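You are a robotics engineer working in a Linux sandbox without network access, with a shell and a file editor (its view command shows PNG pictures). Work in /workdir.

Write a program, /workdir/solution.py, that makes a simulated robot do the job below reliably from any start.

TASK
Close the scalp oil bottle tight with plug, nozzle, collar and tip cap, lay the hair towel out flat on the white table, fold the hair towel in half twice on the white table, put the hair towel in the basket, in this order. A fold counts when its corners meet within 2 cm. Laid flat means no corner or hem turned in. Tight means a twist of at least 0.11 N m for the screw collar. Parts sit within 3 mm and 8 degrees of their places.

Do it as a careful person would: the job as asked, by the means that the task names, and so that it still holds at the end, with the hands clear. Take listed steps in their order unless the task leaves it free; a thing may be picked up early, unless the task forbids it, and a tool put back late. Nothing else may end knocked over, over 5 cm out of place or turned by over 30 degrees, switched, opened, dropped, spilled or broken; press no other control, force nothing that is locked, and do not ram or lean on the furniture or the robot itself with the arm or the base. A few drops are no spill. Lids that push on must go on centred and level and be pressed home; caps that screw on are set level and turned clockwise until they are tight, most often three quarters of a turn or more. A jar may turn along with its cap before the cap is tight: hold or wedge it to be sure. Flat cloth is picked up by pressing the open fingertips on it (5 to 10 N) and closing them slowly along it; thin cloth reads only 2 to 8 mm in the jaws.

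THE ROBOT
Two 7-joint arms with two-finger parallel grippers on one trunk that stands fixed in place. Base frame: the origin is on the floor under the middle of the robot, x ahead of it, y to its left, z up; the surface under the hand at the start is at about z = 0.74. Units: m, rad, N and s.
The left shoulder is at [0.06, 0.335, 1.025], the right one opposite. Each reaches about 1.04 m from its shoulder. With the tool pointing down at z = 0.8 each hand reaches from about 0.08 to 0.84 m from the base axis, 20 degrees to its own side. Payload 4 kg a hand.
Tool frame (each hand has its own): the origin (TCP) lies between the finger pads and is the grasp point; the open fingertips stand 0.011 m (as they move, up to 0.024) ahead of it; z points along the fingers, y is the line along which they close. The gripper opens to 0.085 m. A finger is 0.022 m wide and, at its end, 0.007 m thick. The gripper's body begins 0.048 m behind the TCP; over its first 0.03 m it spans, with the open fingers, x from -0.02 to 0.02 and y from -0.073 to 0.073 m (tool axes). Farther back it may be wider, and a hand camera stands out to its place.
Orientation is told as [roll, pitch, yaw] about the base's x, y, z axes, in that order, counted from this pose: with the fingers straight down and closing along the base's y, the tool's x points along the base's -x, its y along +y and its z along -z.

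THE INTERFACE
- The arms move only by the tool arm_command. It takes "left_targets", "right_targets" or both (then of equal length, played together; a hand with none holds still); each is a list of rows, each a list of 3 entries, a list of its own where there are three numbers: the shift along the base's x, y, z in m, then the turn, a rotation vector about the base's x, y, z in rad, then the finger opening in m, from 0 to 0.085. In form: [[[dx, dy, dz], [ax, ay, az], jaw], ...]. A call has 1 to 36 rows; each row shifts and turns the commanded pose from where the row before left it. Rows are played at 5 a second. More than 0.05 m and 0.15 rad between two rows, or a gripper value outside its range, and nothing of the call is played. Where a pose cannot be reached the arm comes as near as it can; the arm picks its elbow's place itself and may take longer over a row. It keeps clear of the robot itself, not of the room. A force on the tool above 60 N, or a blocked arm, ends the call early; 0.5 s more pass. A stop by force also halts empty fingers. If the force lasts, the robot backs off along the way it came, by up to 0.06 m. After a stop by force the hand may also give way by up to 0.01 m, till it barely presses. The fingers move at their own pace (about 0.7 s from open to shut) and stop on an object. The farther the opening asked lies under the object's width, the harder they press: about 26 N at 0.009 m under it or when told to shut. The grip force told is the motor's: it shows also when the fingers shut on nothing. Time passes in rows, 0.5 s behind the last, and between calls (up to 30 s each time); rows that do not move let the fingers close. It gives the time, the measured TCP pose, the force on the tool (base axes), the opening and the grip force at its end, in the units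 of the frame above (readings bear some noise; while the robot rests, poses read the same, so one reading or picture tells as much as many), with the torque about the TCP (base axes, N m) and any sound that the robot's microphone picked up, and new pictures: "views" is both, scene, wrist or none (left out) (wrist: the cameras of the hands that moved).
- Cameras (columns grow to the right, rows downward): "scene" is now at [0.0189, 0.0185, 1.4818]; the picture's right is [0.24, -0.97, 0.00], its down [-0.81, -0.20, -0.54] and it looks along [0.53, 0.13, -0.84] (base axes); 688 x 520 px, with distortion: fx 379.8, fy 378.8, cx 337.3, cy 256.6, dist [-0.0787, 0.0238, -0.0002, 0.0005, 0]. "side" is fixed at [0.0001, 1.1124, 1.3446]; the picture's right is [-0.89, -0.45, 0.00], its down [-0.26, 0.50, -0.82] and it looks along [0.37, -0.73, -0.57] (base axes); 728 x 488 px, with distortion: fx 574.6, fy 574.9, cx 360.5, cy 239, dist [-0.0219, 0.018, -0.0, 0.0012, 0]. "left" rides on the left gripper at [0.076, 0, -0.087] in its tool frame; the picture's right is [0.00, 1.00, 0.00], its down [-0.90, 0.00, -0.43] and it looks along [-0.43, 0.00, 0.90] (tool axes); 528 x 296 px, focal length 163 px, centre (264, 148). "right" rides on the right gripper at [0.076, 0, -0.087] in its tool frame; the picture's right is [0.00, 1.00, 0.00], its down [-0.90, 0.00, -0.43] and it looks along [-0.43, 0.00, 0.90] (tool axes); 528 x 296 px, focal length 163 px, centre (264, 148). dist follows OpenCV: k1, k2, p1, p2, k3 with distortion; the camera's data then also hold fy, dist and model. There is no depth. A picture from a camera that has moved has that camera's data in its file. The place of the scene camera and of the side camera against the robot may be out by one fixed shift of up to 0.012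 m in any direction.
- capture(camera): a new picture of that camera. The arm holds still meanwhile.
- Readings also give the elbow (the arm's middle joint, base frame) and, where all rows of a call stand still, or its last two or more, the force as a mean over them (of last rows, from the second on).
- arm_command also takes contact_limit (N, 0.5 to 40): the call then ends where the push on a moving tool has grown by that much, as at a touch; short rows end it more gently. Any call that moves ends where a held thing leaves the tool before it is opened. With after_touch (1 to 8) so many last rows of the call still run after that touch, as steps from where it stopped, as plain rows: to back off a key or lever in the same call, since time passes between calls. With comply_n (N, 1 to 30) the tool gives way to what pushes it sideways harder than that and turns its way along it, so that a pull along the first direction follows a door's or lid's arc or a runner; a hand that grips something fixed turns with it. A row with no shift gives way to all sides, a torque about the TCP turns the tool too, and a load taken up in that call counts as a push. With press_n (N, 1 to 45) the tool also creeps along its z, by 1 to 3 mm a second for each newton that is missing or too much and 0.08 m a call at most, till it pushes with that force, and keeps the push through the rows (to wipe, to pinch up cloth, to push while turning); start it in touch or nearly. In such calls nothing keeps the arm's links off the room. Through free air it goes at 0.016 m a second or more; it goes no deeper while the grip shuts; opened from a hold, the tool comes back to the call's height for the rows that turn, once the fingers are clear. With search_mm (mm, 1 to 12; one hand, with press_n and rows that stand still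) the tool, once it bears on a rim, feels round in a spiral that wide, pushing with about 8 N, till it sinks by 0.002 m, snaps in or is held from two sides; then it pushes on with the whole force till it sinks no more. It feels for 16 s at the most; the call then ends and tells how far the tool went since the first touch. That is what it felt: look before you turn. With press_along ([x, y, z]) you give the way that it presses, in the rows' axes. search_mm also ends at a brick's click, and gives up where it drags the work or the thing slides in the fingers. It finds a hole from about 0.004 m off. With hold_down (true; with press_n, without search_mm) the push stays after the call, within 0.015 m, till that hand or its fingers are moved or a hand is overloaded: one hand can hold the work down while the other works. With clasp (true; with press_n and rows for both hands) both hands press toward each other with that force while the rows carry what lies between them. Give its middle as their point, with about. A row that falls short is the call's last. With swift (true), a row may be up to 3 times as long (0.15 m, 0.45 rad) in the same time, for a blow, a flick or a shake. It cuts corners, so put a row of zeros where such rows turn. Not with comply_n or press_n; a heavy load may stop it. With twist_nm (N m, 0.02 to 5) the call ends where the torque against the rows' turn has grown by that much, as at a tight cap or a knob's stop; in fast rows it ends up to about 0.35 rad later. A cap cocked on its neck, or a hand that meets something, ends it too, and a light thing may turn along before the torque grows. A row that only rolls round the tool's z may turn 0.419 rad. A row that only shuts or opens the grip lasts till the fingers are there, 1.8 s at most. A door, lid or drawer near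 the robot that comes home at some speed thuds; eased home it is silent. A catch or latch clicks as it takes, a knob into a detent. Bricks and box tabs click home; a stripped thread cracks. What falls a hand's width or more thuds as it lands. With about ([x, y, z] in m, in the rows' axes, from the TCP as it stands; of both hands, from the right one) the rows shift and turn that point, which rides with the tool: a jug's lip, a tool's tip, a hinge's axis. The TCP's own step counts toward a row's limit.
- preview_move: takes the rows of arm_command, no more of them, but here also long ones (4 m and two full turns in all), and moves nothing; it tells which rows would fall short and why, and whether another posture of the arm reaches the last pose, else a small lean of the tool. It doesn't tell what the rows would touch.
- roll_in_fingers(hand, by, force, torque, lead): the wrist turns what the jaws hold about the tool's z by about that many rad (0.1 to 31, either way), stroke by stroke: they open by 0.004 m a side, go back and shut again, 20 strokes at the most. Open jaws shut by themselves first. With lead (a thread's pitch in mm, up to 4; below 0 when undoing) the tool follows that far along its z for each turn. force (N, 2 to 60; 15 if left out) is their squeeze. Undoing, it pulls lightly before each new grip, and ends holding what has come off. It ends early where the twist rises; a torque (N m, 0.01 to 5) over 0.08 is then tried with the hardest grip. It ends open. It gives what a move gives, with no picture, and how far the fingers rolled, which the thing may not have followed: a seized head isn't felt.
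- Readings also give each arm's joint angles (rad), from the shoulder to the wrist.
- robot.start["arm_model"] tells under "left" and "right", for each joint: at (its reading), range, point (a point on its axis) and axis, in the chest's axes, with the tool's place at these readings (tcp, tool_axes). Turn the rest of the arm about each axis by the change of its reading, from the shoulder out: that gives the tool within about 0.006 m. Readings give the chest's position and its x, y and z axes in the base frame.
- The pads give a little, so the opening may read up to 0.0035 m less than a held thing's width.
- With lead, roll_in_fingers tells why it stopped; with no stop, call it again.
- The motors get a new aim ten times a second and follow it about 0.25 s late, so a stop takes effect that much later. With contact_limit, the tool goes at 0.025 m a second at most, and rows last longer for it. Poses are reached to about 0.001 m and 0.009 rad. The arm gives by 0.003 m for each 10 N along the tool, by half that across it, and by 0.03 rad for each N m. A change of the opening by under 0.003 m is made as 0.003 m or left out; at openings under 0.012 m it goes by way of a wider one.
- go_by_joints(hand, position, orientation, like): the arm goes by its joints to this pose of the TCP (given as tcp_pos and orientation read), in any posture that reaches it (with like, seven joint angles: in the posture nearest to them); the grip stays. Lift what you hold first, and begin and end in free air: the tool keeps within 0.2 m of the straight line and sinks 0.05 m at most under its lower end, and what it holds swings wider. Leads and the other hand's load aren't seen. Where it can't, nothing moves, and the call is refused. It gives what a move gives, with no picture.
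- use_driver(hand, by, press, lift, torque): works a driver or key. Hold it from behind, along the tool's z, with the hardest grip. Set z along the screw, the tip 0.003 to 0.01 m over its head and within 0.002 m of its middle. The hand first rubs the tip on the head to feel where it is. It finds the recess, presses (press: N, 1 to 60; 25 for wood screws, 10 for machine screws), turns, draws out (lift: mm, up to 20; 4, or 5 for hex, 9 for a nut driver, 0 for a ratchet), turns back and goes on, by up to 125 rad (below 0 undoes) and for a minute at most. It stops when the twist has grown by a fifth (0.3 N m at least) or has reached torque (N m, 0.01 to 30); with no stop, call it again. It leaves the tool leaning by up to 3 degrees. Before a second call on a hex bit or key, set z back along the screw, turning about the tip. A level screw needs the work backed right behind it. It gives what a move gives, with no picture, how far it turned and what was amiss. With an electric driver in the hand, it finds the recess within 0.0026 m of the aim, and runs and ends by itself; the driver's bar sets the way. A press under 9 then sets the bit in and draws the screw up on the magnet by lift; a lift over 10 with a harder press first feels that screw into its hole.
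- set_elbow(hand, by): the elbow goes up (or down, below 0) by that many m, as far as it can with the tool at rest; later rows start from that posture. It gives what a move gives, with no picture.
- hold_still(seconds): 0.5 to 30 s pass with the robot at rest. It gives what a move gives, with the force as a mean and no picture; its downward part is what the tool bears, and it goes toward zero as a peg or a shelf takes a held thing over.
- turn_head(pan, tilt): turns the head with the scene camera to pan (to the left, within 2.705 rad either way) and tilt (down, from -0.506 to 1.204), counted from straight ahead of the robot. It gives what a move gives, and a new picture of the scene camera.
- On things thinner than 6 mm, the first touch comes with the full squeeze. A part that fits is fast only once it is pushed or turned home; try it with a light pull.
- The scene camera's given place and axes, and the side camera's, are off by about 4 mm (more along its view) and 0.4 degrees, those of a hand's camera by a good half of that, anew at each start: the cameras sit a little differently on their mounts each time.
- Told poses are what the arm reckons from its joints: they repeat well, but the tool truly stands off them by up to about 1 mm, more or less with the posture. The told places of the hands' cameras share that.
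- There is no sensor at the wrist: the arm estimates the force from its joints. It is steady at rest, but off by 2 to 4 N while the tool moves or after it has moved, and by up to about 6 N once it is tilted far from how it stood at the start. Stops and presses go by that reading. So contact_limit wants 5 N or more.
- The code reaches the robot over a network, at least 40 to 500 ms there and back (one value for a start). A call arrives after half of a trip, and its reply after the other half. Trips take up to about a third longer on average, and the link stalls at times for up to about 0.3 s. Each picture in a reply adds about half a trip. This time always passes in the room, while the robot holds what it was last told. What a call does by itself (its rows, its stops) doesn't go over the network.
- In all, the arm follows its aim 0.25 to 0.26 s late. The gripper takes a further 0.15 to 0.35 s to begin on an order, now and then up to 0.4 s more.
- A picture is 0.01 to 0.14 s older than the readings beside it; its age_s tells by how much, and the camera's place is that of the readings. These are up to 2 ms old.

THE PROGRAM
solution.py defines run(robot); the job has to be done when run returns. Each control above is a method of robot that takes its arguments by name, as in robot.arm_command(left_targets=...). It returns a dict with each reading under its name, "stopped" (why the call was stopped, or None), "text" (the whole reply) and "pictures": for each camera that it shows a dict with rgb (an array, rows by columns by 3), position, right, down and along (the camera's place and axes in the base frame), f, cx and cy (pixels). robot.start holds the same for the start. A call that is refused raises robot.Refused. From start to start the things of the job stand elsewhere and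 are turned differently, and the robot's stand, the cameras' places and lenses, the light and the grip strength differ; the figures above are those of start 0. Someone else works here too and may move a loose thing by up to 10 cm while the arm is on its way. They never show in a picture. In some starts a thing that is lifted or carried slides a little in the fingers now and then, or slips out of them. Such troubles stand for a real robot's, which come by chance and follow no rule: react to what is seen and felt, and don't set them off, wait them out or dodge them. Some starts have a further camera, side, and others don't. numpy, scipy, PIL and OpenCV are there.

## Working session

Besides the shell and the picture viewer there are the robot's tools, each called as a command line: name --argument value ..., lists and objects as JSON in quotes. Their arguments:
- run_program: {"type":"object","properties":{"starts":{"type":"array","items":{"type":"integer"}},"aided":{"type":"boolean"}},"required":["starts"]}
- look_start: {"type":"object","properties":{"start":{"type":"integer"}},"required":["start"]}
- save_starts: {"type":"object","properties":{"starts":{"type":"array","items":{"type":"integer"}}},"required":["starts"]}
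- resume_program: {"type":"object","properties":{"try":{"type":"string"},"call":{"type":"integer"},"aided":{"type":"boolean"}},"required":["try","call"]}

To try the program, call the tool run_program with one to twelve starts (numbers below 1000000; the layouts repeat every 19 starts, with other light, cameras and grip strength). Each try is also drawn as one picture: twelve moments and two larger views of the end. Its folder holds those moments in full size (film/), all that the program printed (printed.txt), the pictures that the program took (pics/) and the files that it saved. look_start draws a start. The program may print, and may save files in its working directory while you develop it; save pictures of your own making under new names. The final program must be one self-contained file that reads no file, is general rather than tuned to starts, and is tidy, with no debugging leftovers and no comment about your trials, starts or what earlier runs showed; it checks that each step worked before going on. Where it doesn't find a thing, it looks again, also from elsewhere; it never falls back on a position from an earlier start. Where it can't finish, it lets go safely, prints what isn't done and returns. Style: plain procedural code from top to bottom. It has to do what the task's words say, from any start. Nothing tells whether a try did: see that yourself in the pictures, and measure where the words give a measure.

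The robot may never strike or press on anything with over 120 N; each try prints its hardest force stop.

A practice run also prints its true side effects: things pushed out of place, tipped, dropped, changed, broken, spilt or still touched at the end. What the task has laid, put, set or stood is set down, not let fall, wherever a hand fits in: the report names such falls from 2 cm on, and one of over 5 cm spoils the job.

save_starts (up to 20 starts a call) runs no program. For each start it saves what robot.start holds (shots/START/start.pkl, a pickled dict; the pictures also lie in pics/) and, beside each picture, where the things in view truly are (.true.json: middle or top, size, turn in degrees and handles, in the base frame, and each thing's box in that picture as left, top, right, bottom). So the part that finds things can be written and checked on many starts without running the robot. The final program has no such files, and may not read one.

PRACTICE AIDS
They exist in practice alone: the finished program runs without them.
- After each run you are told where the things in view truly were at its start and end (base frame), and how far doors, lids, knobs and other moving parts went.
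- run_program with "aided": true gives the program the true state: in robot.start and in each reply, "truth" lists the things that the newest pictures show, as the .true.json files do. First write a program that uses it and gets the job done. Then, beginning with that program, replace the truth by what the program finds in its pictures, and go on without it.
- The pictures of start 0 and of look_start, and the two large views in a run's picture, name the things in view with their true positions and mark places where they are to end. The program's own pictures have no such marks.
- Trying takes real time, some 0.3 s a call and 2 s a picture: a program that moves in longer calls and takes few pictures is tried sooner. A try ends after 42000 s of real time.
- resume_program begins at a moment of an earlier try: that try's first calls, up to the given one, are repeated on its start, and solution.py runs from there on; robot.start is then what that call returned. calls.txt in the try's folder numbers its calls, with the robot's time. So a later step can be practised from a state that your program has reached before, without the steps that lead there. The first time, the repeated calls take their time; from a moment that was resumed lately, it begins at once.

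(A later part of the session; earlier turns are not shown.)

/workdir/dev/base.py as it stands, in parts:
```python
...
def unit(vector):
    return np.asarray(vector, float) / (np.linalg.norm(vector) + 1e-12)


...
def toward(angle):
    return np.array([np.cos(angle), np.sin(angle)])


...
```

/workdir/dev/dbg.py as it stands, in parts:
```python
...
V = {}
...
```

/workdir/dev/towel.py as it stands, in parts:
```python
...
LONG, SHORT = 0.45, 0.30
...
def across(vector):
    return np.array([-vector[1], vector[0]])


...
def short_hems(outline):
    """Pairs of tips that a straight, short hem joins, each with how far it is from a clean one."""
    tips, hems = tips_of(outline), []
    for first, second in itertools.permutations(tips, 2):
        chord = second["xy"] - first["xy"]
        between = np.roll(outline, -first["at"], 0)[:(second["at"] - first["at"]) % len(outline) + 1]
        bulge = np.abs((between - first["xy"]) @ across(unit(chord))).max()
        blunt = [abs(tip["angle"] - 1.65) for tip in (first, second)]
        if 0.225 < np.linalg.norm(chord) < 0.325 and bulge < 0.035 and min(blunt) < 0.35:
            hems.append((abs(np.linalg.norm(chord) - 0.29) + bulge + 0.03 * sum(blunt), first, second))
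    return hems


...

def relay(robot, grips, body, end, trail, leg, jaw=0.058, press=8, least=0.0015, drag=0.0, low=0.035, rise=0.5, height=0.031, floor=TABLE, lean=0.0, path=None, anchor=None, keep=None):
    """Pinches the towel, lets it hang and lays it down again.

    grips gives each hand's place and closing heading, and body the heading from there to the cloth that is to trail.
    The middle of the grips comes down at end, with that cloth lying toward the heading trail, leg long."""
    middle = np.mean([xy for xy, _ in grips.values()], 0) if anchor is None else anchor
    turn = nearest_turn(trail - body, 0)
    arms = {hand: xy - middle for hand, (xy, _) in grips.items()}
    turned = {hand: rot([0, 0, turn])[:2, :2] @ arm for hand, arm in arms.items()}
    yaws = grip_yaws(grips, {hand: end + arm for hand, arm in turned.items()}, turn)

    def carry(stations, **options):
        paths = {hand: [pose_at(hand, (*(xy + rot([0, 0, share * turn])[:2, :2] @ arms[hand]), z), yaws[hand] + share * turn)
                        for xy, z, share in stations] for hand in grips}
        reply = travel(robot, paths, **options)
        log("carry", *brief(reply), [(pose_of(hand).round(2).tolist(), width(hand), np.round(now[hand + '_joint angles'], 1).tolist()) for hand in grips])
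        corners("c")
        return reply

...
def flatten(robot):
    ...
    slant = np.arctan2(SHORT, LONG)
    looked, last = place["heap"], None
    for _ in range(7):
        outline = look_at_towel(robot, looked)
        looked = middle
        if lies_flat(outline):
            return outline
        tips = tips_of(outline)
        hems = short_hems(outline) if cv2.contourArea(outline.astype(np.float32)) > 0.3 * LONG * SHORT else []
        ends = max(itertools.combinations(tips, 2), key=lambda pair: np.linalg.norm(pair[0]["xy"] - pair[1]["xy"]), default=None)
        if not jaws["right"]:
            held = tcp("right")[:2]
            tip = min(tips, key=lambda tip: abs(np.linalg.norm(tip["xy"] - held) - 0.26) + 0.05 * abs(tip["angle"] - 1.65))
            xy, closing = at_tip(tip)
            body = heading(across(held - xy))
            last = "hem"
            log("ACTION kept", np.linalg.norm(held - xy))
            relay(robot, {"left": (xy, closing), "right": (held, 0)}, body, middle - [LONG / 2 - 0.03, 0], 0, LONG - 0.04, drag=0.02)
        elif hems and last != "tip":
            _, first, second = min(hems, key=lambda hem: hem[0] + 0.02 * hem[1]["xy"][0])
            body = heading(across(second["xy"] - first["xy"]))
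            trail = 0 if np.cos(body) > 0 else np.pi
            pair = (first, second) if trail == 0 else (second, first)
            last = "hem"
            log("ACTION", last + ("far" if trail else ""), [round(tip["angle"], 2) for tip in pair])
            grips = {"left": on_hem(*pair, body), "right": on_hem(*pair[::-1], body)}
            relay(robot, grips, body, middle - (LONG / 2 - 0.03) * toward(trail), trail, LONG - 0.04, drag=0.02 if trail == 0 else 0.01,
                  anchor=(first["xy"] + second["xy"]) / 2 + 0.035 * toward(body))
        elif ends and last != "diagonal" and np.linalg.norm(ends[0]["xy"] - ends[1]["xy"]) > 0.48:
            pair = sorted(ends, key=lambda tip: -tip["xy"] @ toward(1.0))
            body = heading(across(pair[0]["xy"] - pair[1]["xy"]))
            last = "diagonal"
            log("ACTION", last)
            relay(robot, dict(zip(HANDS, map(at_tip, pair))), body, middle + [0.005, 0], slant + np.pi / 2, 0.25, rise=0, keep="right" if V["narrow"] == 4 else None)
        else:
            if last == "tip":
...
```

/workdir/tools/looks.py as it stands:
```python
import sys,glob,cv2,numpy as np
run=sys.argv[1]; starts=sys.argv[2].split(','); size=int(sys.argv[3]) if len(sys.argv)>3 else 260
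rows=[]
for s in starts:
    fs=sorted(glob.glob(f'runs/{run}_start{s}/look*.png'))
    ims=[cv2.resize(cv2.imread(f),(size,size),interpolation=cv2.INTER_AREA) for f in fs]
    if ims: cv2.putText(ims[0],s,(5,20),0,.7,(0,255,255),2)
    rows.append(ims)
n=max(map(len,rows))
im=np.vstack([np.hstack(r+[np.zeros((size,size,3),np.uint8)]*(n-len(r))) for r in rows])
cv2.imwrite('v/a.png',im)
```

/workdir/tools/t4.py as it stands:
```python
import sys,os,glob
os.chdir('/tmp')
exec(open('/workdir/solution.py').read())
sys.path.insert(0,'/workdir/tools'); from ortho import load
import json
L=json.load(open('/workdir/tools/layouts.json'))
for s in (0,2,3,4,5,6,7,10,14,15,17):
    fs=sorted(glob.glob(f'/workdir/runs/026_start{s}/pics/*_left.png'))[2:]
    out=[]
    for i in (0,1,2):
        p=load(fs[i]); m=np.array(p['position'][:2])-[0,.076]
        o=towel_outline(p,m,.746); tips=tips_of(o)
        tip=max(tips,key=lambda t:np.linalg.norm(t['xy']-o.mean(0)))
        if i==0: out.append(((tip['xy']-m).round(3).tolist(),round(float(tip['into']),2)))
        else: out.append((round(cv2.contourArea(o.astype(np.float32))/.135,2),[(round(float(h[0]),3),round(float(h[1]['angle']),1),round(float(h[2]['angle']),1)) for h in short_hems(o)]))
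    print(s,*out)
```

```bash
cd /workdir && python - <<'E'
s=open('dev/towel.py').read()
s=s.replace("""        if 0.225 < np.linalg.norm(chord) < 0.325 and bulge < 0.035 and min(blunt) < 0.35:""","""        depth = ((outline - first["xy"]) @ across(unit(chord))).max()
        if 0.215 < np.linalg.norm(chord) < 0.325 and bulge < 0.04 and min(blunt) < 0.45 and depth > 0.33:""")
s=s.replace("> 0.3 * LONG * SHORT","> 0.27 * LONG * SHORT")
open('dev/towel.py','w').write(s)
E
cat dev/base.py dev/ids.py dev/see.py dev/dbg.py dev/towel.py dev/r1.py > solution.py; python tools/t4.py; for s in 7 10 15; do grep -A1 "look 3" runs/026_start$s/log.txt | sed 's/np.float64//g'| cut -c1-300; done
```

```text
0 ([-0.133, 0.069], -1.04) (0.39, []) (0.39, [])
2 ([-0.13, 0.064], -0.98) (0.27, []) (0.49, [(0.096, 1.3, 1.9), (0.054, 1.7, 0.8)])
3 ([-0.131, 0.065], -1.04) (0.43, []) (0.42, [(0.067, 1.7, 0.8)])
4 ([-0.127, 0.062], -1.07) (0.36, []) (0.39, [(0.079, 1.7, 0.8)])
5 ([-0.127, 0.064], -1.04) (0.37, []) (0.31, [])
6 ([-0.134, 0.069], -1.03) (0.42, []) (0.42, [(0.056, 1.7, 0.8)])
7 ([-0.133, 0.064], -0.97) (0.43, []) (0.43, [(0.094, 1.1, 2.1)])
10 ([-0.129, 0.065], -1.03) (0.32, []) (0.31, [])
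14 ([-0.126, 0.066], -0.97) (0.35, []) (0.48, [])
15 ([-0.131, 0.067], -0.97) (0.34, []) (0.36, [])
17 ([-0.128, 0.061], -0.97) (0.35, []) (0.38, [(0.078, 1.7, 0.8)])
   look 3 76.6 [[683, 217, 743], [501, 324, 743], [321, -28, 753], [407, 176, 743]] 0.49
   rect [0.4775 0.179 ] 0.511 [0.3341 0.167 ] 0.0598 tips [([0.327, -0.017], (0.85)), ([0.708, 0.212], (1.09)), ([0.488, 0.339], (2.06)), ([0.353, 0.186], (2.26))] hems []
   look 3 75.0 [[351, -3, 743], [365, 187, 745], [765, 318, 743], [547, 287, 754]] 0.37
   rect [0.5216 0.1436] 1.265 [0.3191 0.2018] 0.1007 tips [([0.361, 0.004], (1.69)), ([0.764, 0.311], (0.69)), ([0.553, 0.283], (1.77)), ([0.373, 0.184], (1.72))] hems []
   look 3 73.1 [[334, 76, 748], [346, 277, 745], [790, 335, 749], [573, 281, 743]] 0.42
   rect [0.5069 0.2492] 0.943 [0.3973 0.1468] 0.0948 tips [([0.344, 0.077], (1.48)), ([0.78, 0.345], (0.56)), ([0.353, 0.274], (1.68))] hems []
```

```bash
cd /workdir && python - <<'E'
s=open('dev/towel.py').read()
s=s.replace("if 0.215 < np.linalg.norm(chord) < 0.325","if 0.17 < np.linalg.norm(chord) < 0.325")
s=s.replace("""        ends = max(itertools""","""        hems = [hem for hem in hems if hem[0] < 0.09 or last == "diagonal"]
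        ends = max(itertools""")
s=s.replace("anchor=None, keep=None):","anchor=None, keep=None, spread=0.0):")
s=s.replace("""    turned = {hand: rot""","""    apart = np.subtract(*arms.values()) if spread else np.zeros(2)
    wider = {hand: sign * max(0, spread - np.linalg.norm(apart)) / 2 * unit(apart) for hand, sign in zip(grips, (1, -1))}
    turned = {hand: rot""")
s=s.replace("@ arms[hand]), z)","@ (arms[hand] + share * wider[hand])), z)")
s=s.replace("LONG - 0.04, drag=0.02)","LONG - 0.04, drag=0.02, spread=0.205)")
s=s.replace("""0.035 * toward(body))""","""0.035 * toward(body), spread=0.16 if V["narrow"] == 2 else 0.2)""")
open('dev/towel.py','w').write(s)
E
cat dev/base.py dev/ids.py dev/see.py dev/dbg.py dev/towel.py dev/r1.py > solution.py; python tools/t4.py | tail -4; sed -n '/^def relay/,/^def at_tip/p' dev/towel.py; python -c "print([(s,[0,1,2,4][(k+k//4)%4]) for k,s in enumerate([0,1,2,3,4,5,6,7,10,14,15,17])])"
```

```text
10 ([-0.129, 0.065], -1.03) (0.32, []) (0.31, [(0.13, 1.7, 1.7)])
14 ([-0.126, 0.066], -0.97) (0.35, []) (0.48, [(0.12, 2.3, 1.7)])
15 ([-0.131, 0.067], -0.97) (0.34, []) (0.36, [(0.126, 1.7, 1.5)])
17 ([-0.128, 0.061], -0.97) (0.35, []) (0.38, [(0.078, 1.7, 0.8)])
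def relay(robot, grips, body, end, trail, leg, jaw=0.058, press=8, least=0.0015, drag=0.0, low=0.035, rise=0.5, height=0.031, floor=TABLE, lean=0.0, path=None, anchor=None, keep=None, spread=0.0):
    """Pinches the towel, lets it hang and lays it down again.

    grips gives each hand's place and closing heading, and body the heading from there to the cloth that is to trail.
    The middle of the grips comes down at end, with that cloth lying toward the heading trail, leg long."""
    middle = np.mean([xy for xy, _ in grips.values()], 0) if anchor is None else anchor
    turn = nearest_turn(trail - body, 0)
    arms = {hand: xy - middle for hand, (xy, _) in grips.items()}
    apart = np.subtract(*arms.values()) if spread else np.zeros(2)
    wider = {hand: sign * max(0, spread - np.linalg.norm(apart)) / 2 * unit(apart) for hand, sign in zip(grips, (1, -1))}
    turned = {hand: rot([0, 0, turn])[:2, :2] @ arm for hand, arm in arms.items()}
    yaws = grip_yaws(grips, {hand: end + arm for hand, arm in turned.items()}, turn)

    def carry(stations, **options):
        paths = {hand: [pose_at(hand, (*(xy + rot([0, 0, share * turn])[:2, :2] @ (arms[hand] + share * wider[hand])), z), yaws[hand] + share * turn)
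                        for xy, z, share in stations] for hand in grips}
        reply = travel(robot, paths, **options)
        log("carry", *brief(reply), [(pose_of(hand).round(2).tolist(), width(hand), np.round(now[hand + '_joint angles'], 1).tolist()) for hand in grips])
        corners("c")
        return reply

    poses = {hand: pose_at(hand, (*xy, TABLE + height), yaws[hand]) for hand, (xy, _) in grips.items()}
    if lean:
        for hand in poses:
            poses[hand][4:] = -lean * across(toward(body))
    pinch(robot, {hand: pose for hand, pose in poses.items() if jaws[hand]}, jaw, press)
    corners("pinched")
    held = all(width(hand) > least for hand in grips)
    if held:
        way = [(end + back * toward(trail), floor + z, 1) for back, z in path or lay_path(leg, drag, low)]
        top = max(way[0][1] + 0.02, TABLE + leg + 0.03)
        over = middle + rise * leg * toward(body)
        carry([(middle, TABLE + 0.08, 0), (over, top, 0), ((over + way[0][0]) / 2, top, 0.5), (way[0][0], top, 1)], step=0.03)
        play(robot, {hand: still(0, 4) for hand in grips}, views="scene")
        corners("hang")
        carry(way, step=0.015)
        held = all(width(hand) > least for hand in grips)
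    free = [hand for hand in grips if hand != keep or not held]
    play(robot, {hand: still(jaw) for hand in free})
    travel(robot, {hand: [shifted(pose_of(hand), dz=0.1)] for hand in free}, step=0.03)
    corners("released")
    return held


def at_tip(tip, depth=0.042):
[(0, 0), (1, 1), (2, 2), (3, 4), (4, 1), (5, 2), (6, 4), (7, 0), (10, 2), (14, 4), (15, 0), (17, 1)]
```

run_program --starts '[0,1,2,3,4,5,6,7,10,14,15,17]' --aided true

```text
start 0: the program ran to its end; ended at 313 s after 85 calls; force stops 0; side effects: none; picture: runs/027_start0/film.png
truly, at the start (base frame, m): scalp oil bottle middle [0.564, 0.478, 0.794], turned -93.0 degrees; nozzle middle [0.492, 0.452, 0.763], turned -93.0 degrees; drip plug middle [0.496, 0.51, 0.753], turned -93.0 degrees; screw collar middle [0.431, 0.457, 0.753], turned -93.0 degrees; tip cap middle [0.436, 0.513, 0.752], turned -93.0 degrees; hair towel middle [0.529, 0.164, 0.766], its own corners [[0.596, 0.236, 0.743], [0.527, 0.178, 0.743], [0.398, 0.239, 0.743], [0.573, 0.116, 0.783]], 20% lying open; white table top [0.665, 0.172, 0.74], turned 90.0 degrees; towel basket top [0.495, -0.188, 0.744], turned -90.0 degrees; small yellow tray middle [0.504, 0.481, 0.745], turned -93.0 degrees; yellow t-shirt middle [0.722, 0.433, 0.772], its own corners (two of the hem, then the upper outer ends) [[0.801, 0.437, 0.741], [0.729, 0.429, 0.741], [0.673, 0.531, 0.741], [0.777, 0.356, 0.741]], the middle of its top edge [0.638, 0.456, 0.745], 21% lying open; basket middle [0.495, -0.188, 0.762], turned -90.0 degrees
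truly, at the end (base frame, m): scalp oil bottle middle [0.564, 0.478, 0.794], turned -93.0 degrees; nozzle middle [0.492, 0.452, 0.763], turned -93.0 degrees; drip plug middle [0.496, 0.51, 0.753], turned -93.0 degrees; screw collar middle [0.431, 0.457, 0.753], turned -93.0 degrees; tip cap middle [0.436, 0.513, 0.752], turned -93.0 degrees; hair towel middle [0.48, -0.213, 0.758], its own corners [[0.564, -0.122, 0.747], [0.59, -0.157, 0.753], [0.612, -0.163, 0.752], [0.586, -0.158, 0.748]], 28% lying open; white table top [0.665, 0.172, 0.74], turned 90.0 degrees; towel basket top [0.494, -0.199, 0.744], turned -90.0 degrees; basket middle [0.494, -0.199, 0.762], turned -90.0 degrees; mini blender base middle [0.739, -0.103, 0.782], turned -90.0 degrees; brush cushion middle [0.583, -0.547, 0.746], turned -5.0 degrees; brush frame middle [0.723, -0.547, 0.744], turned 2.0 degrees; leaflet middle [0.924, -0.068, 0.873], turned -90.0 degrees; orange comb row middle [0.711, -0.645, 0.761], turned -90.0 degrees

start 1: the program ran to its end; ended at 295 s after 67 calls; force stops 0; side effects: none; picture: runs/027_start1/film.png
truly, at the start (base frame, m): scalp oil bottle middle [0.496, 0.366, 0.794], turned -94.0 degrees; nozzle middle [0.424, 0.341, 0.763], turned -94.0 degrees; drip plug middle [0.428, 0.399, 0.753], turned -94.0 degrees; screw collar middle [0.362, 0.348, 0.753], turned -94.0 degrees; tip cap middle [0.368, 0.403, 0.752], turned -94.0 degrees; hair towel middle [0.529, 0.064, 0.766], its own corners [[0.596, 0.136, 0.743], [0.527, 0.078, 0.743], [0.398, 0.139, 0.743], [0.573, 0.016, 0.783]], 20% lying open; white table top [0.665, 0.072, 0.74], turned 90.0 degrees; towel basket top [0.495, -0.288, 0.744], turned -90.0 degrees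; small yellow tray middle [0.436, 0.371, 0.745], turned -94.0 degrees; basket middle [0.495, -0.288, 0.762], turned -90.0 degrees
truly, at the end (base frame, m): scalp oil bottle middle [0.496, 0.366, 0.794], turned -94.0 degrees; nozzle middle [0.424, 0.341, 0.763], turned -94.0 degrees; drip plug middle [0.428, 0.399, 0.753], turned -94.0 degrees; screw collar middle [0.362, 0.348, 0.753], turned -94.0 degrees; tip cap middle [0.368, 0.403, 0.752], turned -94.0 degrees; hair towel middle [0.571, 0.028, 0.744], its own corners [[0.355, -0.118, 0.743], [0.347, 0.161, 0.744], [0.789, 0.183, 0.746], [0.758, -0.102, 0.743]], 95% lying open; white table top [0.665, 0.072, 0.74], turned 90.0 degrees; towel basket top [0.495, -0.288, 0.744], turned -90.0 degrees; basket middle [0.495, -0.288, 0.762], turned -90.0 degrees; small yellow tray middle [0.436, 0.371, 0.745], turned -94.0 degrees; mini blender base middle [0.739, -0.203, 0.782], turned -90.0 degrees; yellow t-shirt middle [0.722, 0.333, 0.772], its own corners (two of the hem, then the upper outer ends) [[0.801, 0.337, 0.741], [0.729, 0.329, 0.741], [0.673, 0.431, 0.741], [0.777, 0.256, 0.741]], the middle of its top edge [0.638, 0.356, 0.745], 21% lying open

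start 2: the program ran to its end; ended at 279 s after 72 calls; force stops 0; side effects: none; picture: runs/027_start2/film.png
truly, at the start (base frame, m): scalp oil bottle middle [0.469, 0.514, 0.794], turned -94.0 degrees; nozzle middle [0.397, 0.489, 0.763], turned -94.0 degrees; drip plug middle [0.401, 0.547, 0.753], turned -94.0 degrees; screw collar middle [0.336, 0.495, 0.753], turned -94.0 degrees; tip cap middle [0.341, 0.551, 0.752], turned -94.0 degrees; hair towel middle [0.479, 0.214, 0.766], its own corners [[0.546, 0.286, 0.743], [0.477, 0.228, 0.743], [0.348, 0.289, 0.743], [0.523, 0.166, 0.783]], 20% lying open; white table top [0.615, 0.222, 0.74], turned 90.0 degrees; towel basket top [0.445, -0.138, 0.744], turned -90.0 degrees; basket middle [0.445, -0.138, 0.762], turned -90.0 degrees; small yellow tray middle [0.409, 0.518, 0.745], turned -94.0 degrees
truly, at the end (base frame, m): scalp oil bottle middle [0.469, 0.514, 0.794], turned -94.0 degrees; nozzle middle [0.397, 0.489, 0.763], turned -94.0 degrees; drip plug middle [0.401, 0.547, 0.753], turned -94.0 degrees; screw collar middle [0.336, 0.495, 0.753], turned -94.0 degrees; tip cap middle [0.341, 0.551, 0.752], turned -94.0 degrees; hair towel middle [0.553, 0.211, 0.755], its own corners [[0.72, 0.368, 0.744], [0.543, 0.245, 0.752], [0.391, 0.037, 0.747], [0.527, 0.143, 0.743]], 38% lying open; white table top [0.615, 0.222, 0.74], turned 90.0 degrees; towel basket top [0.445, -0.138, 0.744], turned -90.0 degrees; yellow t-shirt middle [0.672, 0.483, 0.772], its own corners (two of the hem, then the upper outer ends) [[0.751, 0.487, 0.741], [0.679, 0.479, 0.741], [0.623, 0.581, 0.741], [0.727, 0.406, 0.741]], the middle of its top edge [0.588, 0.506, 0.745], 21% lying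 open; leaflet middle [0.874, 0.462, 0.873], turned -90.0 degrees; basket middle [0.445, -0.138, 0.762], turned -90.0 degrees; mini blender base middle [0.689, -0.053, 0.782], turned -90.0 degrees; leaflet middle [0.874, -0.018, 0.873], turned -90.0 degrees; small yellow tray middle [0.409, 0.518, 0.745], turned -94.0 degrees; brush cushion middle [0.533, -0.497, 0.746], turned -5.0 degrees

start 3: the program ran to its end; ended at 263 s after 71 calls; force stops 0; side effects: hair towel is still touched; picture: runs/027_start3/film.png
truly, at the start (base frame, m): scalp oil bottle middle [0.544, 0.415, 0.794], turned -101.0 degrees; nozzle middle [0.47, 0.398, 0.763], turned -101.0 degrees; drip plug middle [0.48, 0.455, 0.753], turned -101.0 degrees; screw collar middle [0.409, 0.412, 0.753], turned -101.0 degrees; tip cap middle [0.421, 0.466, 0.752], turned -101.0 degrees; hair towel middle [0.529, 0.114, 0.766], its own corners [[0.596, 0.186, 0.743], [0.527, 0.128, 0.743], [0.398, 0.189, 0.743], [0.573, 0.066, 0.783]], 20% lying open; white table top [0.665, 0.122, 0.74], turned 90.0 degrees; towel basket top [0.495, -0.238, 0.744], turned -90.0 degrees; small yellow tray middle [0.485, 0.426, 0.745], turned -101.0 degrees; yellow t-shirt middle [0.722, 0.383, 0.772], its own corners (two of the hem, then the upper outer ends) [[0.801, 0.388, 0.741], [0.729, 0.379, 0.741], [0.673, 0.481, 0.741], [0.777, 0.306, 0.741]], the middle of its top edge [0.638, 0.406, 0.745], 21% lying open; basket middle [0.495, -0.238, 0.762], turned -90.0 degrees
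truly, at the end (base frame, m): scalp oil bottle middle [0.544, 0.415, 0.794], turned -101.0 degrees; nozzle middle [0.47, 0.398, 0.763], turned -101.0 degrees; drip plug middle [0.48, 0.455, 0.753], turned -101.0 degrees; screw collar middle [0.409, 0.412, 0.753], turned -101.0 degrees; tip cap middle [0.421, 0.466, 0.752], turned -101.0 degrees; hair towel middle [0.54, 0.129, 0.747], its own corners [[0.356, -0.077, 0.765], [0.37, 0.188, 0.743], [0.812, 0.202, 0.752], [0.558, 0.323, 0.747]], 57% lying open; white table top [0.665, 0.122, 0.74], turned 90.0 degrees; towel basket top [0.495, -0.238, 0.744], turned -90.0 degrees; yellow t-shirt middle [0.722, 0.383, 0.772], its own corners (two of the hem, then the upper outer ends) [[0.801, 0.388, 0.741], [0.729, 0.379, 0.741], [0.673, 0.481, 0.741], [0.777, 0.306, 0.741]], the middle of its top edge [0.638, 0.406, 0.745], 21% lying open; basket middle [0.495, -0.238, 0.762], turned -90.0 degrees; leaflet middle [0.924, 0.362, 0.873], turned -90.0 degrees; leaflet middle [0.924, -0.118, 0.873], turned -90.0 degrees; small yellow tray middle [0.485, 0.426, 0.745], turned -101.0 degrees; mini blender base middle [0.739, -0.153, 0.782], turned -90.0 degrees

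start 4: the program ran to its end; ended at 267 s after 66 calls; force stops 0; side effects: none; picture: runs/027_start4/film.png
truly, at the start (base frame, m): scalp oil bottle middle [0.519, 0.526, 0.794], turned -94.0 degrees; nozzle middle [0.446, 0.501, 0.763], turned -94.0 degrees; drip plug middle [0.451, 0.559, 0.753], turned -94.0 degrees; screw collar middle [0.385, 0.508, 0.753], turned -94.0 degrees; tip cap middle [0.391, 0.564, 0.752], turned -94.0 degrees; hair towel middle [0.529, 0.214, 0.766], its own corners [[0.596, 0.286, 0.743], [0.527, 0.228, 0.743], [0.398, 0.289, 0.743], [0.573, 0.166, 0.783]], 20% lying open; white table top [0.665, 0.222, 0.74], turned 90.0 degrees; towel basket top [0.495, -0.138, 0.744], turned -90.0 degrees; basket middle [0.495, -0.138, 0.762], turned -90.0 degrees; small yellow tray middle [0.459, 0.53, 0.745], turned -94.0 degrees; yellow t-shirt middle [0.722, 0.483, 0.772], its own corners (two of the hem, then the upper outer ends) [[0.801, 0.487, 0.741], [0.729, 0.479, 0.741], [0.673, 0.581, 0.741], [0.777, 0.406, 0.741]], the middle of its top edge [0.638, 0.506, 0.745], 21% lying open
truly, at the end (base frame, m): scalp oil bottle middle [0.519, 0.526, 0.794], turned -94.0 degrees; nozzle middle [0.446, 0.501, 0.763], turned -94.0 degrees; drip plug middle [0.451, 0.559, 0.753], turned -94.0 degrees; screw collar middle [0.385, 0.508, 0.753], turned -94.0 degrees; tip cap middle [0.391, 0.564, 0.752], turned -94.0 degrees; hair towel middle [0.522, 0.203, 0.744], its own corners [[0.32, 0.055, 0.743], [0.3, 0.336, 0.746], [0.706, 0.345, 0.743], [0.693, 0.052, 0.743]], 88% lying open; white table top [0.665, 0.222, 0.74], turned 90.0 degrees; towel basket top [0.495, -0.138, 0.744], turned -90.0 degrees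; small yellow tray middle [0.459, 0.53, 0.745], turned -94.0 degrees; basket middle [0.495, -0.138, 0.762], turned -90.0 degrees; yellow t-shirt middle [0.722, 0.483, 0.772], its own corners (two of the hem, then the upper outer ends) [[0.801, 0.487, 0.741], [0.729, 0.479, 0.741], [0.673, 0.581, 0.741], [0.777, 0.406, 0.741]], the middle of its top edge [0.638, 0.506, 0.745], 21% lying open; mini blender base middle [0.739, -0.053, 0.782], turned -90.0 degrees

start 5: the program ran to its end; ended at 239 s after 64 calls; force stops 0; side effects: none; picture: runs/027_start5/film.png
truly, at the start (base frame, m): scalp oil bottle middle [0.56, 0.626, 0.794], turned -64.0 degrees; nozzle middle [0.51, 0.569, 0.763], turned -64.0 degrees; drip plug middle [0.485, 0.621, 0.753], turned -64.0 degrees; screw collar middle [0.453, 0.544, 0.753], turned -64.0 degrees; tip cap middle [0.431, 0.595, 0.752], turned -64.0 degrees; hair towel middle [0.579, 0.264, 0.766], its own corners [[0.646, 0.336, 0.743], [0.577, 0.278, 0.743], [0.448, 0.339, 0.743], [0.623, 0.216, 0.783]], 20% lying open; white table top [0.715, 0.272, 0.74], turned 90.0 degrees; towel basket top [0.545, -0.088, 0.744], turned -90.0 degrees; small yellow tray middle [0.506, 0.6, 0.745], turned -64.0 degrees; basket middle [0.545, -0.088, 0.762], turned -90.0 degrees; yellow t-shirt middle [0.772, 0.533, 0.772], its own corners (two of the hem, then the upper outer ends) [[0.851, 0.538, 0.741], [0.779, 0.529, 0.741], [0.723, 0.631, 0.741], [0.827, 0.456, 0.741]], the middle of its top edge [0.688, 0.556, 0.745], 21% lying open
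truly, at the end (base frame, m): scalp oil bottle middle [0.56, 0.626, 0.794], turned -64.0 degrees; nozzle middle [0.51, 0.569, 0.763], turned -64.0 degrees; drip plug middle [0.485, 0.621, 0.753], turned -64.0 degrees; screw collar middle [0.453, 0.544, 0.753], turned -64.0 degrees; tip cap middle [0.431, 0.595, 0.752], turned -64.0 degrees; hair towel middle [0.581, 0.259, 0.751], its own corners [[0.415, 0.052, 0.756], [0.397, 0.314, 0.745], [0.819, 0.394, 0.747], [0.607, 0.34, 0.744]], 45% lying open; white table top [0.715, 0.272, 0.74], turned 90.0 degrees; towel basket top [0.545, -0.088, 0.744], turned -90.0 degrees; basket middle [0.545, -0.088, 0.762], turned -90.0 degrees; small yellow tray middle [0.506, 0.6, 0.745], turned -64.0 degrees; mini blender base middle [0.789, -0.003, 0.782], turned -90.0 degrees; yellow t-shirt middle [0.772, 0.533, 0.772], its own corners (two of the hem, then the upper outer ends) [[0.851, 0.538, 0.741], [0.779, 0.529, 0.741], [0.723, 0.631, 0.741], [0.827, 0.456, 0.741]], the middle of its top edge [0.688, 0.556, 0.745], 21% lying open

start 6: the program ran to its end; ended at 267 s after 69 calls; force stops 1, the hardest at 73 N; side effects: none; picture: runs/027_start6/film.png
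truly, at the start (base frame, m): scalp oil bottle middle [0.557, 0.481, 0.794], turned -91.0 degrees; nozzle middle [0.487, 0.452, 0.763], turned -91.0 degrees; drip plug middle [0.488, 0.51, 0.753], turned -91.0 degrees; screw collar middle [0.425, 0.455, 0.753], turned -91.0 degrees; tip cap middle [0.428, 0.511, 0.752], turned -91.0 degrees; hair towel middle [0.529, 0.164, 0.766], its own corners [[0.596, 0.236, 0.743], [0.527, 0.178, 0.743], [0.398, 0.239, 0.743], [0.573, 0.116, 0.783]], 20% lying open; white table top [0.665, 0.172, 0.74], turned 90.0 degrees; towel basket top [0.495, -0.188, 0.744], turned -90.0 degrees; basket middle [0.495, -0.188, 0.762], turned -90.0 degrees; small yellow tray middle [0.497, 0.482, 0.745], turned -91.0 degrees
truly, at the end (base frame, m): scalp oil bottle middle [0.557, 0.481, 0.794], turned -91.0 degrees; nozzle middle [0.487, 0.452, 0.763], turned -91.0 degrees; drip plug middle [0.488, 0.51, 0.753], turned -91.0 degrees; screw collar middle [0.425, 0.455, 0.753], turned -91.0 degrees; tip cap middle [0.428, 0.511, 0.752], turned -91.0 degrees; hair towel middle [0.542, 0.131, 0.745], its own corners [[0.339, -0.018, 0.75], [0.32, 0.264, 0.745], [0.762, 0.272, 0.743], [0.681, 0.048, 0.743]], 85% lying open; white table top [0.665, 0.172, 0.74], turned 90.0 degrees; towel basket top [0.495, -0.188, 0.744], turned -90.0 degrees; basket middle [0.495, -0.188, 0.762], turned -90.0 degrees; small yellow tray middle [0.497, 0.482, 0.745], turned -91.0 degrees; yellow t-shirt middle [0.722, 0.433, 0.772], its own corners (two of the hem, then the upper outer ends) [[0.801, 0.438, 0.741], [0.729, 0.429, 0.741], [0.673, 0.531, 0.741], [0.777, 0.356, 0.741]], the middle of its top edge [0.638, 0.456, 0.745], 21% lying open;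 mini blender base middle [0.739, -0.103, 0.782], turned -90.0 degrees

start 7: the program ran to its end; ended at 219 s after 62 calls; force stops 0; side effects: none; picture: runs/027_start7/film.png
truly, at the start (base frame, m): scalp oil bottle middle [0.492, 0.481, 0.794], turned -86.0 degrees; nozzle middle [0.424, 0.446, 0.763], turned -86.0 degrees; drip plug middle [0.42, 0.503, 0.753], turned -86.0 degrees; screw collar middle [0.362, 0.443, 0.753], turned -86.0 degrees; tip cap middle [0.36, 0.499, 0.752], turned -86.0 degrees; hair towel middle [0.479, 0.164, 0.766], its own corners [[0.546, 0.236, 0.743], [0.477, 0.178, 0.743], [0.348, 0.239, 0.743], [0.523, 0.116, 0.783]], 20% lying open; white table top [0.615, 0.172, 0.74], turned 90.0 degrees; towel basket top [0.445, -0.188, 0.744], turned -90.0 degrees; small yellow tray middle [0.432, 0.476, 0.745], turned -86.0 degrees; yellow t-shirt middle [0.672, 0.433, 0.772], its own corners (two of the hem, then the upper outer ends) [[0.751, 0.437, 0.741], [0.679, 0.429, 0.741], [0.623, 0.531, 0.741], [0.727, 0.356, 0.741]], the middle of its top edge [0.588, 0.456, 0.745], 21% lying open; basket middle [0.445, -0.188, 0.762], turned -90.0 degrees
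truly, at the end (base frame, m): scalp oil bottle middle [0.492, 0.481, 0.794], turned -86.0 degrees; nozzle middle [0.424, 0.446, 0.763], turned -86.0 degrees; drip plug middle [0.42, 0.503, 0.753], turned -86.0 degrees; screw collar middle [0.362, 0.443, 0.753], turned -86.0 degrees; tip cap middle [0.36, 0.499, 0.752], turned -86.0 degrees; hair towel middle [0.478, 0.121, 0.745], its own corners [[0.257, -0.002, 0.745], [0.27, 0.278, 0.743], [0.71, 0.245, 0.743], [0.614, 0.074, 0.743]], 88% lying open; white table top [0.615, 0.172, 0.74], turned 90.0 degrees; towel basket top [0.445, -0.188, 0.744], turned -90.0 degrees; basket middle [0.445, -0.188, 0.762], turned -90.0 degrees; mini blender base middle [0.689, -0.103, 0.782], turned -90.0 degrees

start 10: the program ran to its end; ended at 252 s after 70 calls; force stops 0; side effects: none; picture: runs/027_start10/film.png
truly, at the start (base frame, m): scalp oil bottle middle [0.5, 0.528, 0.794], turned -98.0 degrees; nozzle middle [0.427, 0.508, 0.763], turned -98.0 degrees; drip plug middle [0.435, 0.565, 0.753], turned -98.0 degrees; screw collar middle [0.366, 0.518, 0.753], turned -98.0 degrees; tip cap middle [0.375, 0.574, 0.752], turned -98.0 degrees; hair towel middle [0.529, 0.214, 0.766], its own corners [[0.596, 0.286, 0.743], [0.527, 0.228, 0.743], [0.398, 0.289, 0.743], [0.573, 0.166, 0.783]], 20% lying open; white table top [0.665, 0.222, 0.74], turned 90.0 degrees; towel basket top [0.495, -0.138, 0.744], turned -90.0 degrees; basket middle [0.495, -0.138, 0.762], turned -90.0 degrees
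truly, at the end (base frame, m): scalp oil bottle middle [0.5, 0.528, 0.794], turned -98.0 degrees; nozzle middle [0.427, 0.508, 0.763], turned -98.0 degrees; drip plug middle [0.435, 0.565, 0.753], turned -98.0 degrees; screw collar middle [0.366, 0.518, 0.753], turned -98.0 degrees; tip cap middle [0.375, 0.574, 0.752], turned -98.0 degrees; hair towel middle [0.548, 0.22, 0.75], its own corners [[0.786, 0.336, 0.751], [0.6, 0.388, 0.743], [0.334, 0.05, 0.772], [0.385, 0.294, 0.743]], 49% lying open; white table top [0.665, 0.222, 0.74], turned 90.0 degrees; towel basket top [0.495, -0.138, 0.744], turned -90.0 degrees; yellow t-shirt middle [0.722, 0.483, 0.772], its own corners (two of the hem, then the upper outer ends) [[0.801, 0.487, 0.741], [0.729, 0.479, 0.741], [0.673, 0.581, 0.741], [0.777, 0.406, 0.741]], the middle of its top edge [0.638, 0.506, 0.745], 21% lying open; leaflet middle [0.924, 0.462, 0.873], turned -90.0 degrees; basket middle [0.495, -0.138, 0.762], turned -90.0 degrees; leaflet middle [0.924, -0.018, 0.873], turned -90.0 degrees; mini blender base middle [0.739, -0.053, 0.782], turned -90.0 degrees; small yellow tray middle [0.441, 0.536, 0.745], turned -98.0 degrees

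start 14: the program ran to its end; ended at 258 s after 71 calls; force stops 0; side effects: none; picture: runs/027_start14/film.png
truly, at the start (base frame, m): scalp oil bottle middle [0.64, 0.533, 0.794], turned -86.0 degrees; nozzle middle [0.572, 0.497, 0.763], turned -86.0 degrees; drip plug middle [0.568, 0.555, 0.753], turned -86.0 degrees; screw collar middle [0.51, 0.495, 0.753], turned -86.0 degrees; tip cap middle [0.508, 0.551, 0.752], turned -86.0 degrees; hair towel middle [0.629, 0.214, 0.766], its own corners [[0.696, 0.286, 0.743], [0.627, 0.228, 0.743], [0.498, 0.289, 0.743], [0.673, 0.166, 0.783]], 20% lying open; white table top [0.765, 0.222, 0.74], turned 90.0 degrees; towel basket top [0.595, -0.138, 0.744], turned -90.0 degrees; small yellow tray middle [0.58, 0.528, 0.745], turned -86.0 degrees; basket middle [0.595, -0.138, 0.762], turned -90.0 degrees
truly, at the end (base frame, m): scalp oil bottle middle [0.64, 0.533, 0.794], turned -86.0 degrees; nozzle middle [0.572, 0.497, 0.763], turned -86.0 degrees; drip plug middle [0.568, 0.555, 0.753], turned -86.0 degrees; screw collar middle [0.51, 0.495, 0.753], turned -86.0 degrees; tip cap middle [0.508, 0.551, 0.752], turned -86.0 degrees; hair towel middle [0.628, 0.127, 0.75], its own corners [[0.867, 0.249, 0.743], [0.692, 0.043, 0.743], [0.458, 0.036, 0.744], [0.648, 0.138, 0.753]], 46% lying open; white table top [0.765, 0.222, 0.74], turned 90.0 degrees; towel basket top [0.595, -0.138, 0.744], turned -90.0 degrees; basket middle [0.595, -0.138, 0.762], turned -90.0 degrees; small yellow tray middle [0.58, 0.528, 0.745], turned -86.0 degrees; yellow t-shirt middle [0.822, 0.483, 0.772], its own corners (two of the hem, then the upper outer ends) [[0.901, 0.487, 0.741], [0.829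, 0.479, 0.741], [0.773, 0.581, 0.741], [0.877, 0.406, 0.741]], the middle of its top edge [0.738, 0.506, 0.745], 21% lying open; mini blender base middle [0.839, -0.053, 0.782], turned -90.0 degrees

start 15: the program ran to its end; ended at 243 s after 69 calls; force stops 0; side effects: none; picture: runs/027_start15/film.png
truly, at the start (base frame, m): scalp oil bottle middle [0.548, 0.555, 0.794], turned -101.0 degrees; nozzle middle [0.474, 0.54, 0.763], turned -101.0 degrees; drip plug middle [0.485, 0.597, 0.753], turned -101.0 degrees; screw collar middle [0.413, 0.554, 0.753], turned -101.0 degrees; tip cap middle [0.427, 0.609, 0.752], turned -101.0 degrees; hair towel middle [0.529, 0.264, 0.766], its own corners [[0.596, 0.336, 0.743], [0.527, 0.278, 0.743], [0.398, 0.339, 0.743], [0.573, 0.216, 0.783]], 20% lying open; towel basket top [0.495, -0.088, 0.744], turned -90.0 degrees; small yellow tray middle [0.49, 0.567, 0.745], turned -101.0 degrees; basket middle [0.495, -0.088, 0.762], turned -90.0 degrees
truly, at the end (base frame, m): scalp oil bottle middle [0.548, 0.555, 0.794], turned -101.0 degrees; nozzle middle [0.474, 0.54, 0.763], turned -101.0 degrees; drip plug middle [0.485, 0.597, 0.753], turned -101.0 degrees; screw collar middle [0.413, 0.554, 0.753], turned -101.0 degrees; tip cap middle [0.427, 0.609, 0.752], turned -101.0 degrees; hair towel middle [0.557, 0.243, 0.752], its own corners [[0.327, 0.099, 0.743], [0.536, 0.197, 0.743], [0.785, 0.392, 0.758], [0.592, 0.262, 0.75]], 47% lying open; white table top [0.665, 0.272, 0.74], turned 90.0 degrees; towel basket top [0.495, -0.088, 0.744], turned -90.0 degrees; yellow t-shirt middle [0.722, 0.533, 0.772], its own corners (two of the hem, then the upper outer ends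) [[0.801, 0.537, 0.741], [0.729, 0.529, 0.741], [0.673, 0.631, 0.741], [0.777, 0.456, 0.741]], the middle of its top edge [0.638, 0.556, 0.745], 21% lying open; leaflet middle [0.924, 0.512, 0.873], turned -90.0 degrees; basket middle [0.495, -0.088, 0.762], turned -90.0 degrees; small yellow tray middle [0.49, 0.567, 0.745], turned -101.0 degrees; leaflet middle [0.924, 0.032, 0.873], turned -90.0 degrees; mini blender base middle [0.739, -0.003, 0.782], turned -90.0 degrees; brush cushion middle [0.583, -0.447, 0.746], turned -5.0 degrees

start 17: the program ran to its end; ended at 270 s after 70 calls; force stops 0; side effects: none; picture: runs/027_start17/film.png
truly, at the start (base frame, m): scalp oil bottle middle [0.614, 0.529, 0.794], turned -92.0 degrees; nozzle middle [0.543, 0.501, 0.763], turned -92.0 degrees; drip plug middle [0.544, 0.559, 0.753], turned -92.0 degrees; screw collar middle [0.481, 0.505, 0.753], turned -92.0 degrees; tip cap middle [0.484, 0.561, 0.752], turned -92.0 degrees; hair towel middle [0.629, 0.214, 0.766], its own corners [[0.696, 0.286, 0.743], [0.627, 0.228, 0.743], [0.498, 0.289, 0.743], [0.673, 0.166, 0.783]], 20% lying open; white table top [0.765, 0.222, 0.74], turned 90.0 degrees; towel basket top [0.595, -0.138, 0.744], turned -90.0 degrees; small yellow tray middle [0.554, 0.531, 0.745], turned -92.0 degrees; basket middle [0.595, -0.138, 0.762], turned -90.0 degrees; yellow t-shirt middle [0.822, 0.483, 0.772], its own corners (two of the hem, then the upper outer ends) [[0.901, 0.487, 0.741], [0.829, 0.479, 0.741], [0.773, 0.581, 0.741], [0.877, 0.406, 0.741]], the middle of its top edge [0.738, 0.506, 0.745], 21% lying open
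truly, at the end (base frame, m): scalp oil bottle middle [0.614, 0.529, 0.794], turned -92.0 degrees; nozzle middle [0.543, 0.501, 0.763], turned -92.0 degrees; drip plug middle [0.544, 0.559, 0.753], turned -92.0 degrees; screw collar middle [0.481, 0.505, 0.753], turned -92.0 degrees; tip cap middle [0.484, 0.561, 0.752], turned -92.0 degrees; hair towel middle [0.639, 0.181, 0.748], its own corners [[0.423, 0.06, 0.743], [0.43, 0.312, 0.743], [0.877, 0.295, 0.746], [0.734, 0.101, 0.743]], 72% lying open; white table top [0.765, 0.222, 0.74], turned 90.0 degrees; towel basket top [0.595, -0.138, 0.744], turned -90.0 degrees; basket middle [0.595, -0.138, 0.762], turned -90.0 degrees; small yellow tray middle [0.554, 0.531, 0.745], turned -92.0 degrees; yellow t-shirt middle [0.822, 0.482, 0.772], its own corners (two of the hem, then the upper outer ends) [[0.901, 0.487, 0.741], [0.829, 0.479, 0.741], [0.773, 0.581, 0.741], [0.877, 0.406, 0.741]], the middle of its top edge [0.738, 0.506, 0.745], 21% lying open; mini blender base middle [0.839, -0.053, 0.782], turned -90.0 degrees
```

```bash
cd /workdir && python tools/looks.py 027 0,7,15,1,4,17 225 && for s in 0 7 15 1 4 17 2 5 10 3 6 14; do echo "$s: $(grep ACTION runs/027_start$s/log.txt | cut -d' ' -f2- | cut -c1-24 | tr '\n' '|')  open: $(grep '   look' runs/027_start$s/log.txt | awk '{printf "%s ", $NF}')"; done
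```

```text
0: tip|diagonal|hem [np.float64(1.74), n|hem [np.float64(1.43), n|hem [np.float64(1.43), n|hemfar [np.float64(1.7),|  open: 0.2 0.46 0.43 0.76 0.88 0.95 0.98 0.5 0.27 
7: tip|diagonal|hem [np.float64(1.69), n|hem [np.float64(1.45), n|hem [np.float64(1.44), n|hem [np.float64(1.38), n|hem [np.float64(1.38), n|  open: 0.2 0.4 0.48 0.83 0.9 0.88 0.88 
15: tip|diagonal|tip|diagonal|hem [np.float64(1.72), n|hem [np.float64(1.48), n|tip|  open: 0.2 0.36 0.45 0.45 0.44 0.56 0.7 
1: tip|diagonal|hem [np.float64(1.61), n|hem [np.float64(1.35), n|hem [np.float64(1.41), n|hemfar [np.float64(1.67)|hem [np.float64(1.61), n|  open: 0.2 0.42 0.46 0.82 0.85 0.89 0.96 
4: tip|diagonal|hem [np.float64(1.69), n|hem [np.float64(1.54), n|hem [np.float64(1.65), n|hem [np.float64(1.62), n|hem [np.float64(1.66), n|  open: 0.2 0.46 0.46 0.86 0.86 0.94 0.92 
17: tip|diagonal|hem [np.float64(1.7), np|diagonal|tip|diagonal|hem [np.float64(1.67), n|  open: 0.2 0.41 0.59 0.82 0.34 0.42 0.43 
2: tip|diagonal|hem [np.float64(1.75), n|tip|diagonal|hem [np.float64(1.65), n|tip|  open: 0.2 0.44 0.46 0.38 0.42 0.47 0.41 
5: tip|diagonal|tip|diagonal|tip|diagonal|hem [np.float64(1.71), n|  open: 0.2 0.43 0.39 0.42 0.41 0.49 0.46 
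10: tip|diagonal|tip|diagonal|hem [np.float64(1.74), n|tip|diagonal|  open: 0.2 0.46 0.39 0.37 0.43 0.34 0.52 
3: tip|diagonal|kept 0.20090435812149576|hem [np.float64(1.54), n|hemfar [np.float64(1.68)|tip|diagonal|  open: 0.2 0.46 0.46 0.78 0.8 0.45 0.48 
6: tip|diagonal|kept 0.1205500249049367|tip|diagonal|kept 0.20962488774254587|hem [np.float64(1.4), np|  open: 0.2 0.43 0.32 0.58 0.44 0.6 0.62 
14: tip|diagonal|kept 0.1944310393906378|tip|tip|diagonal|kept 0.06431873248047715|  open: 0.2 0.45 0.43 0.55 0.4 0.38 0.42 
```

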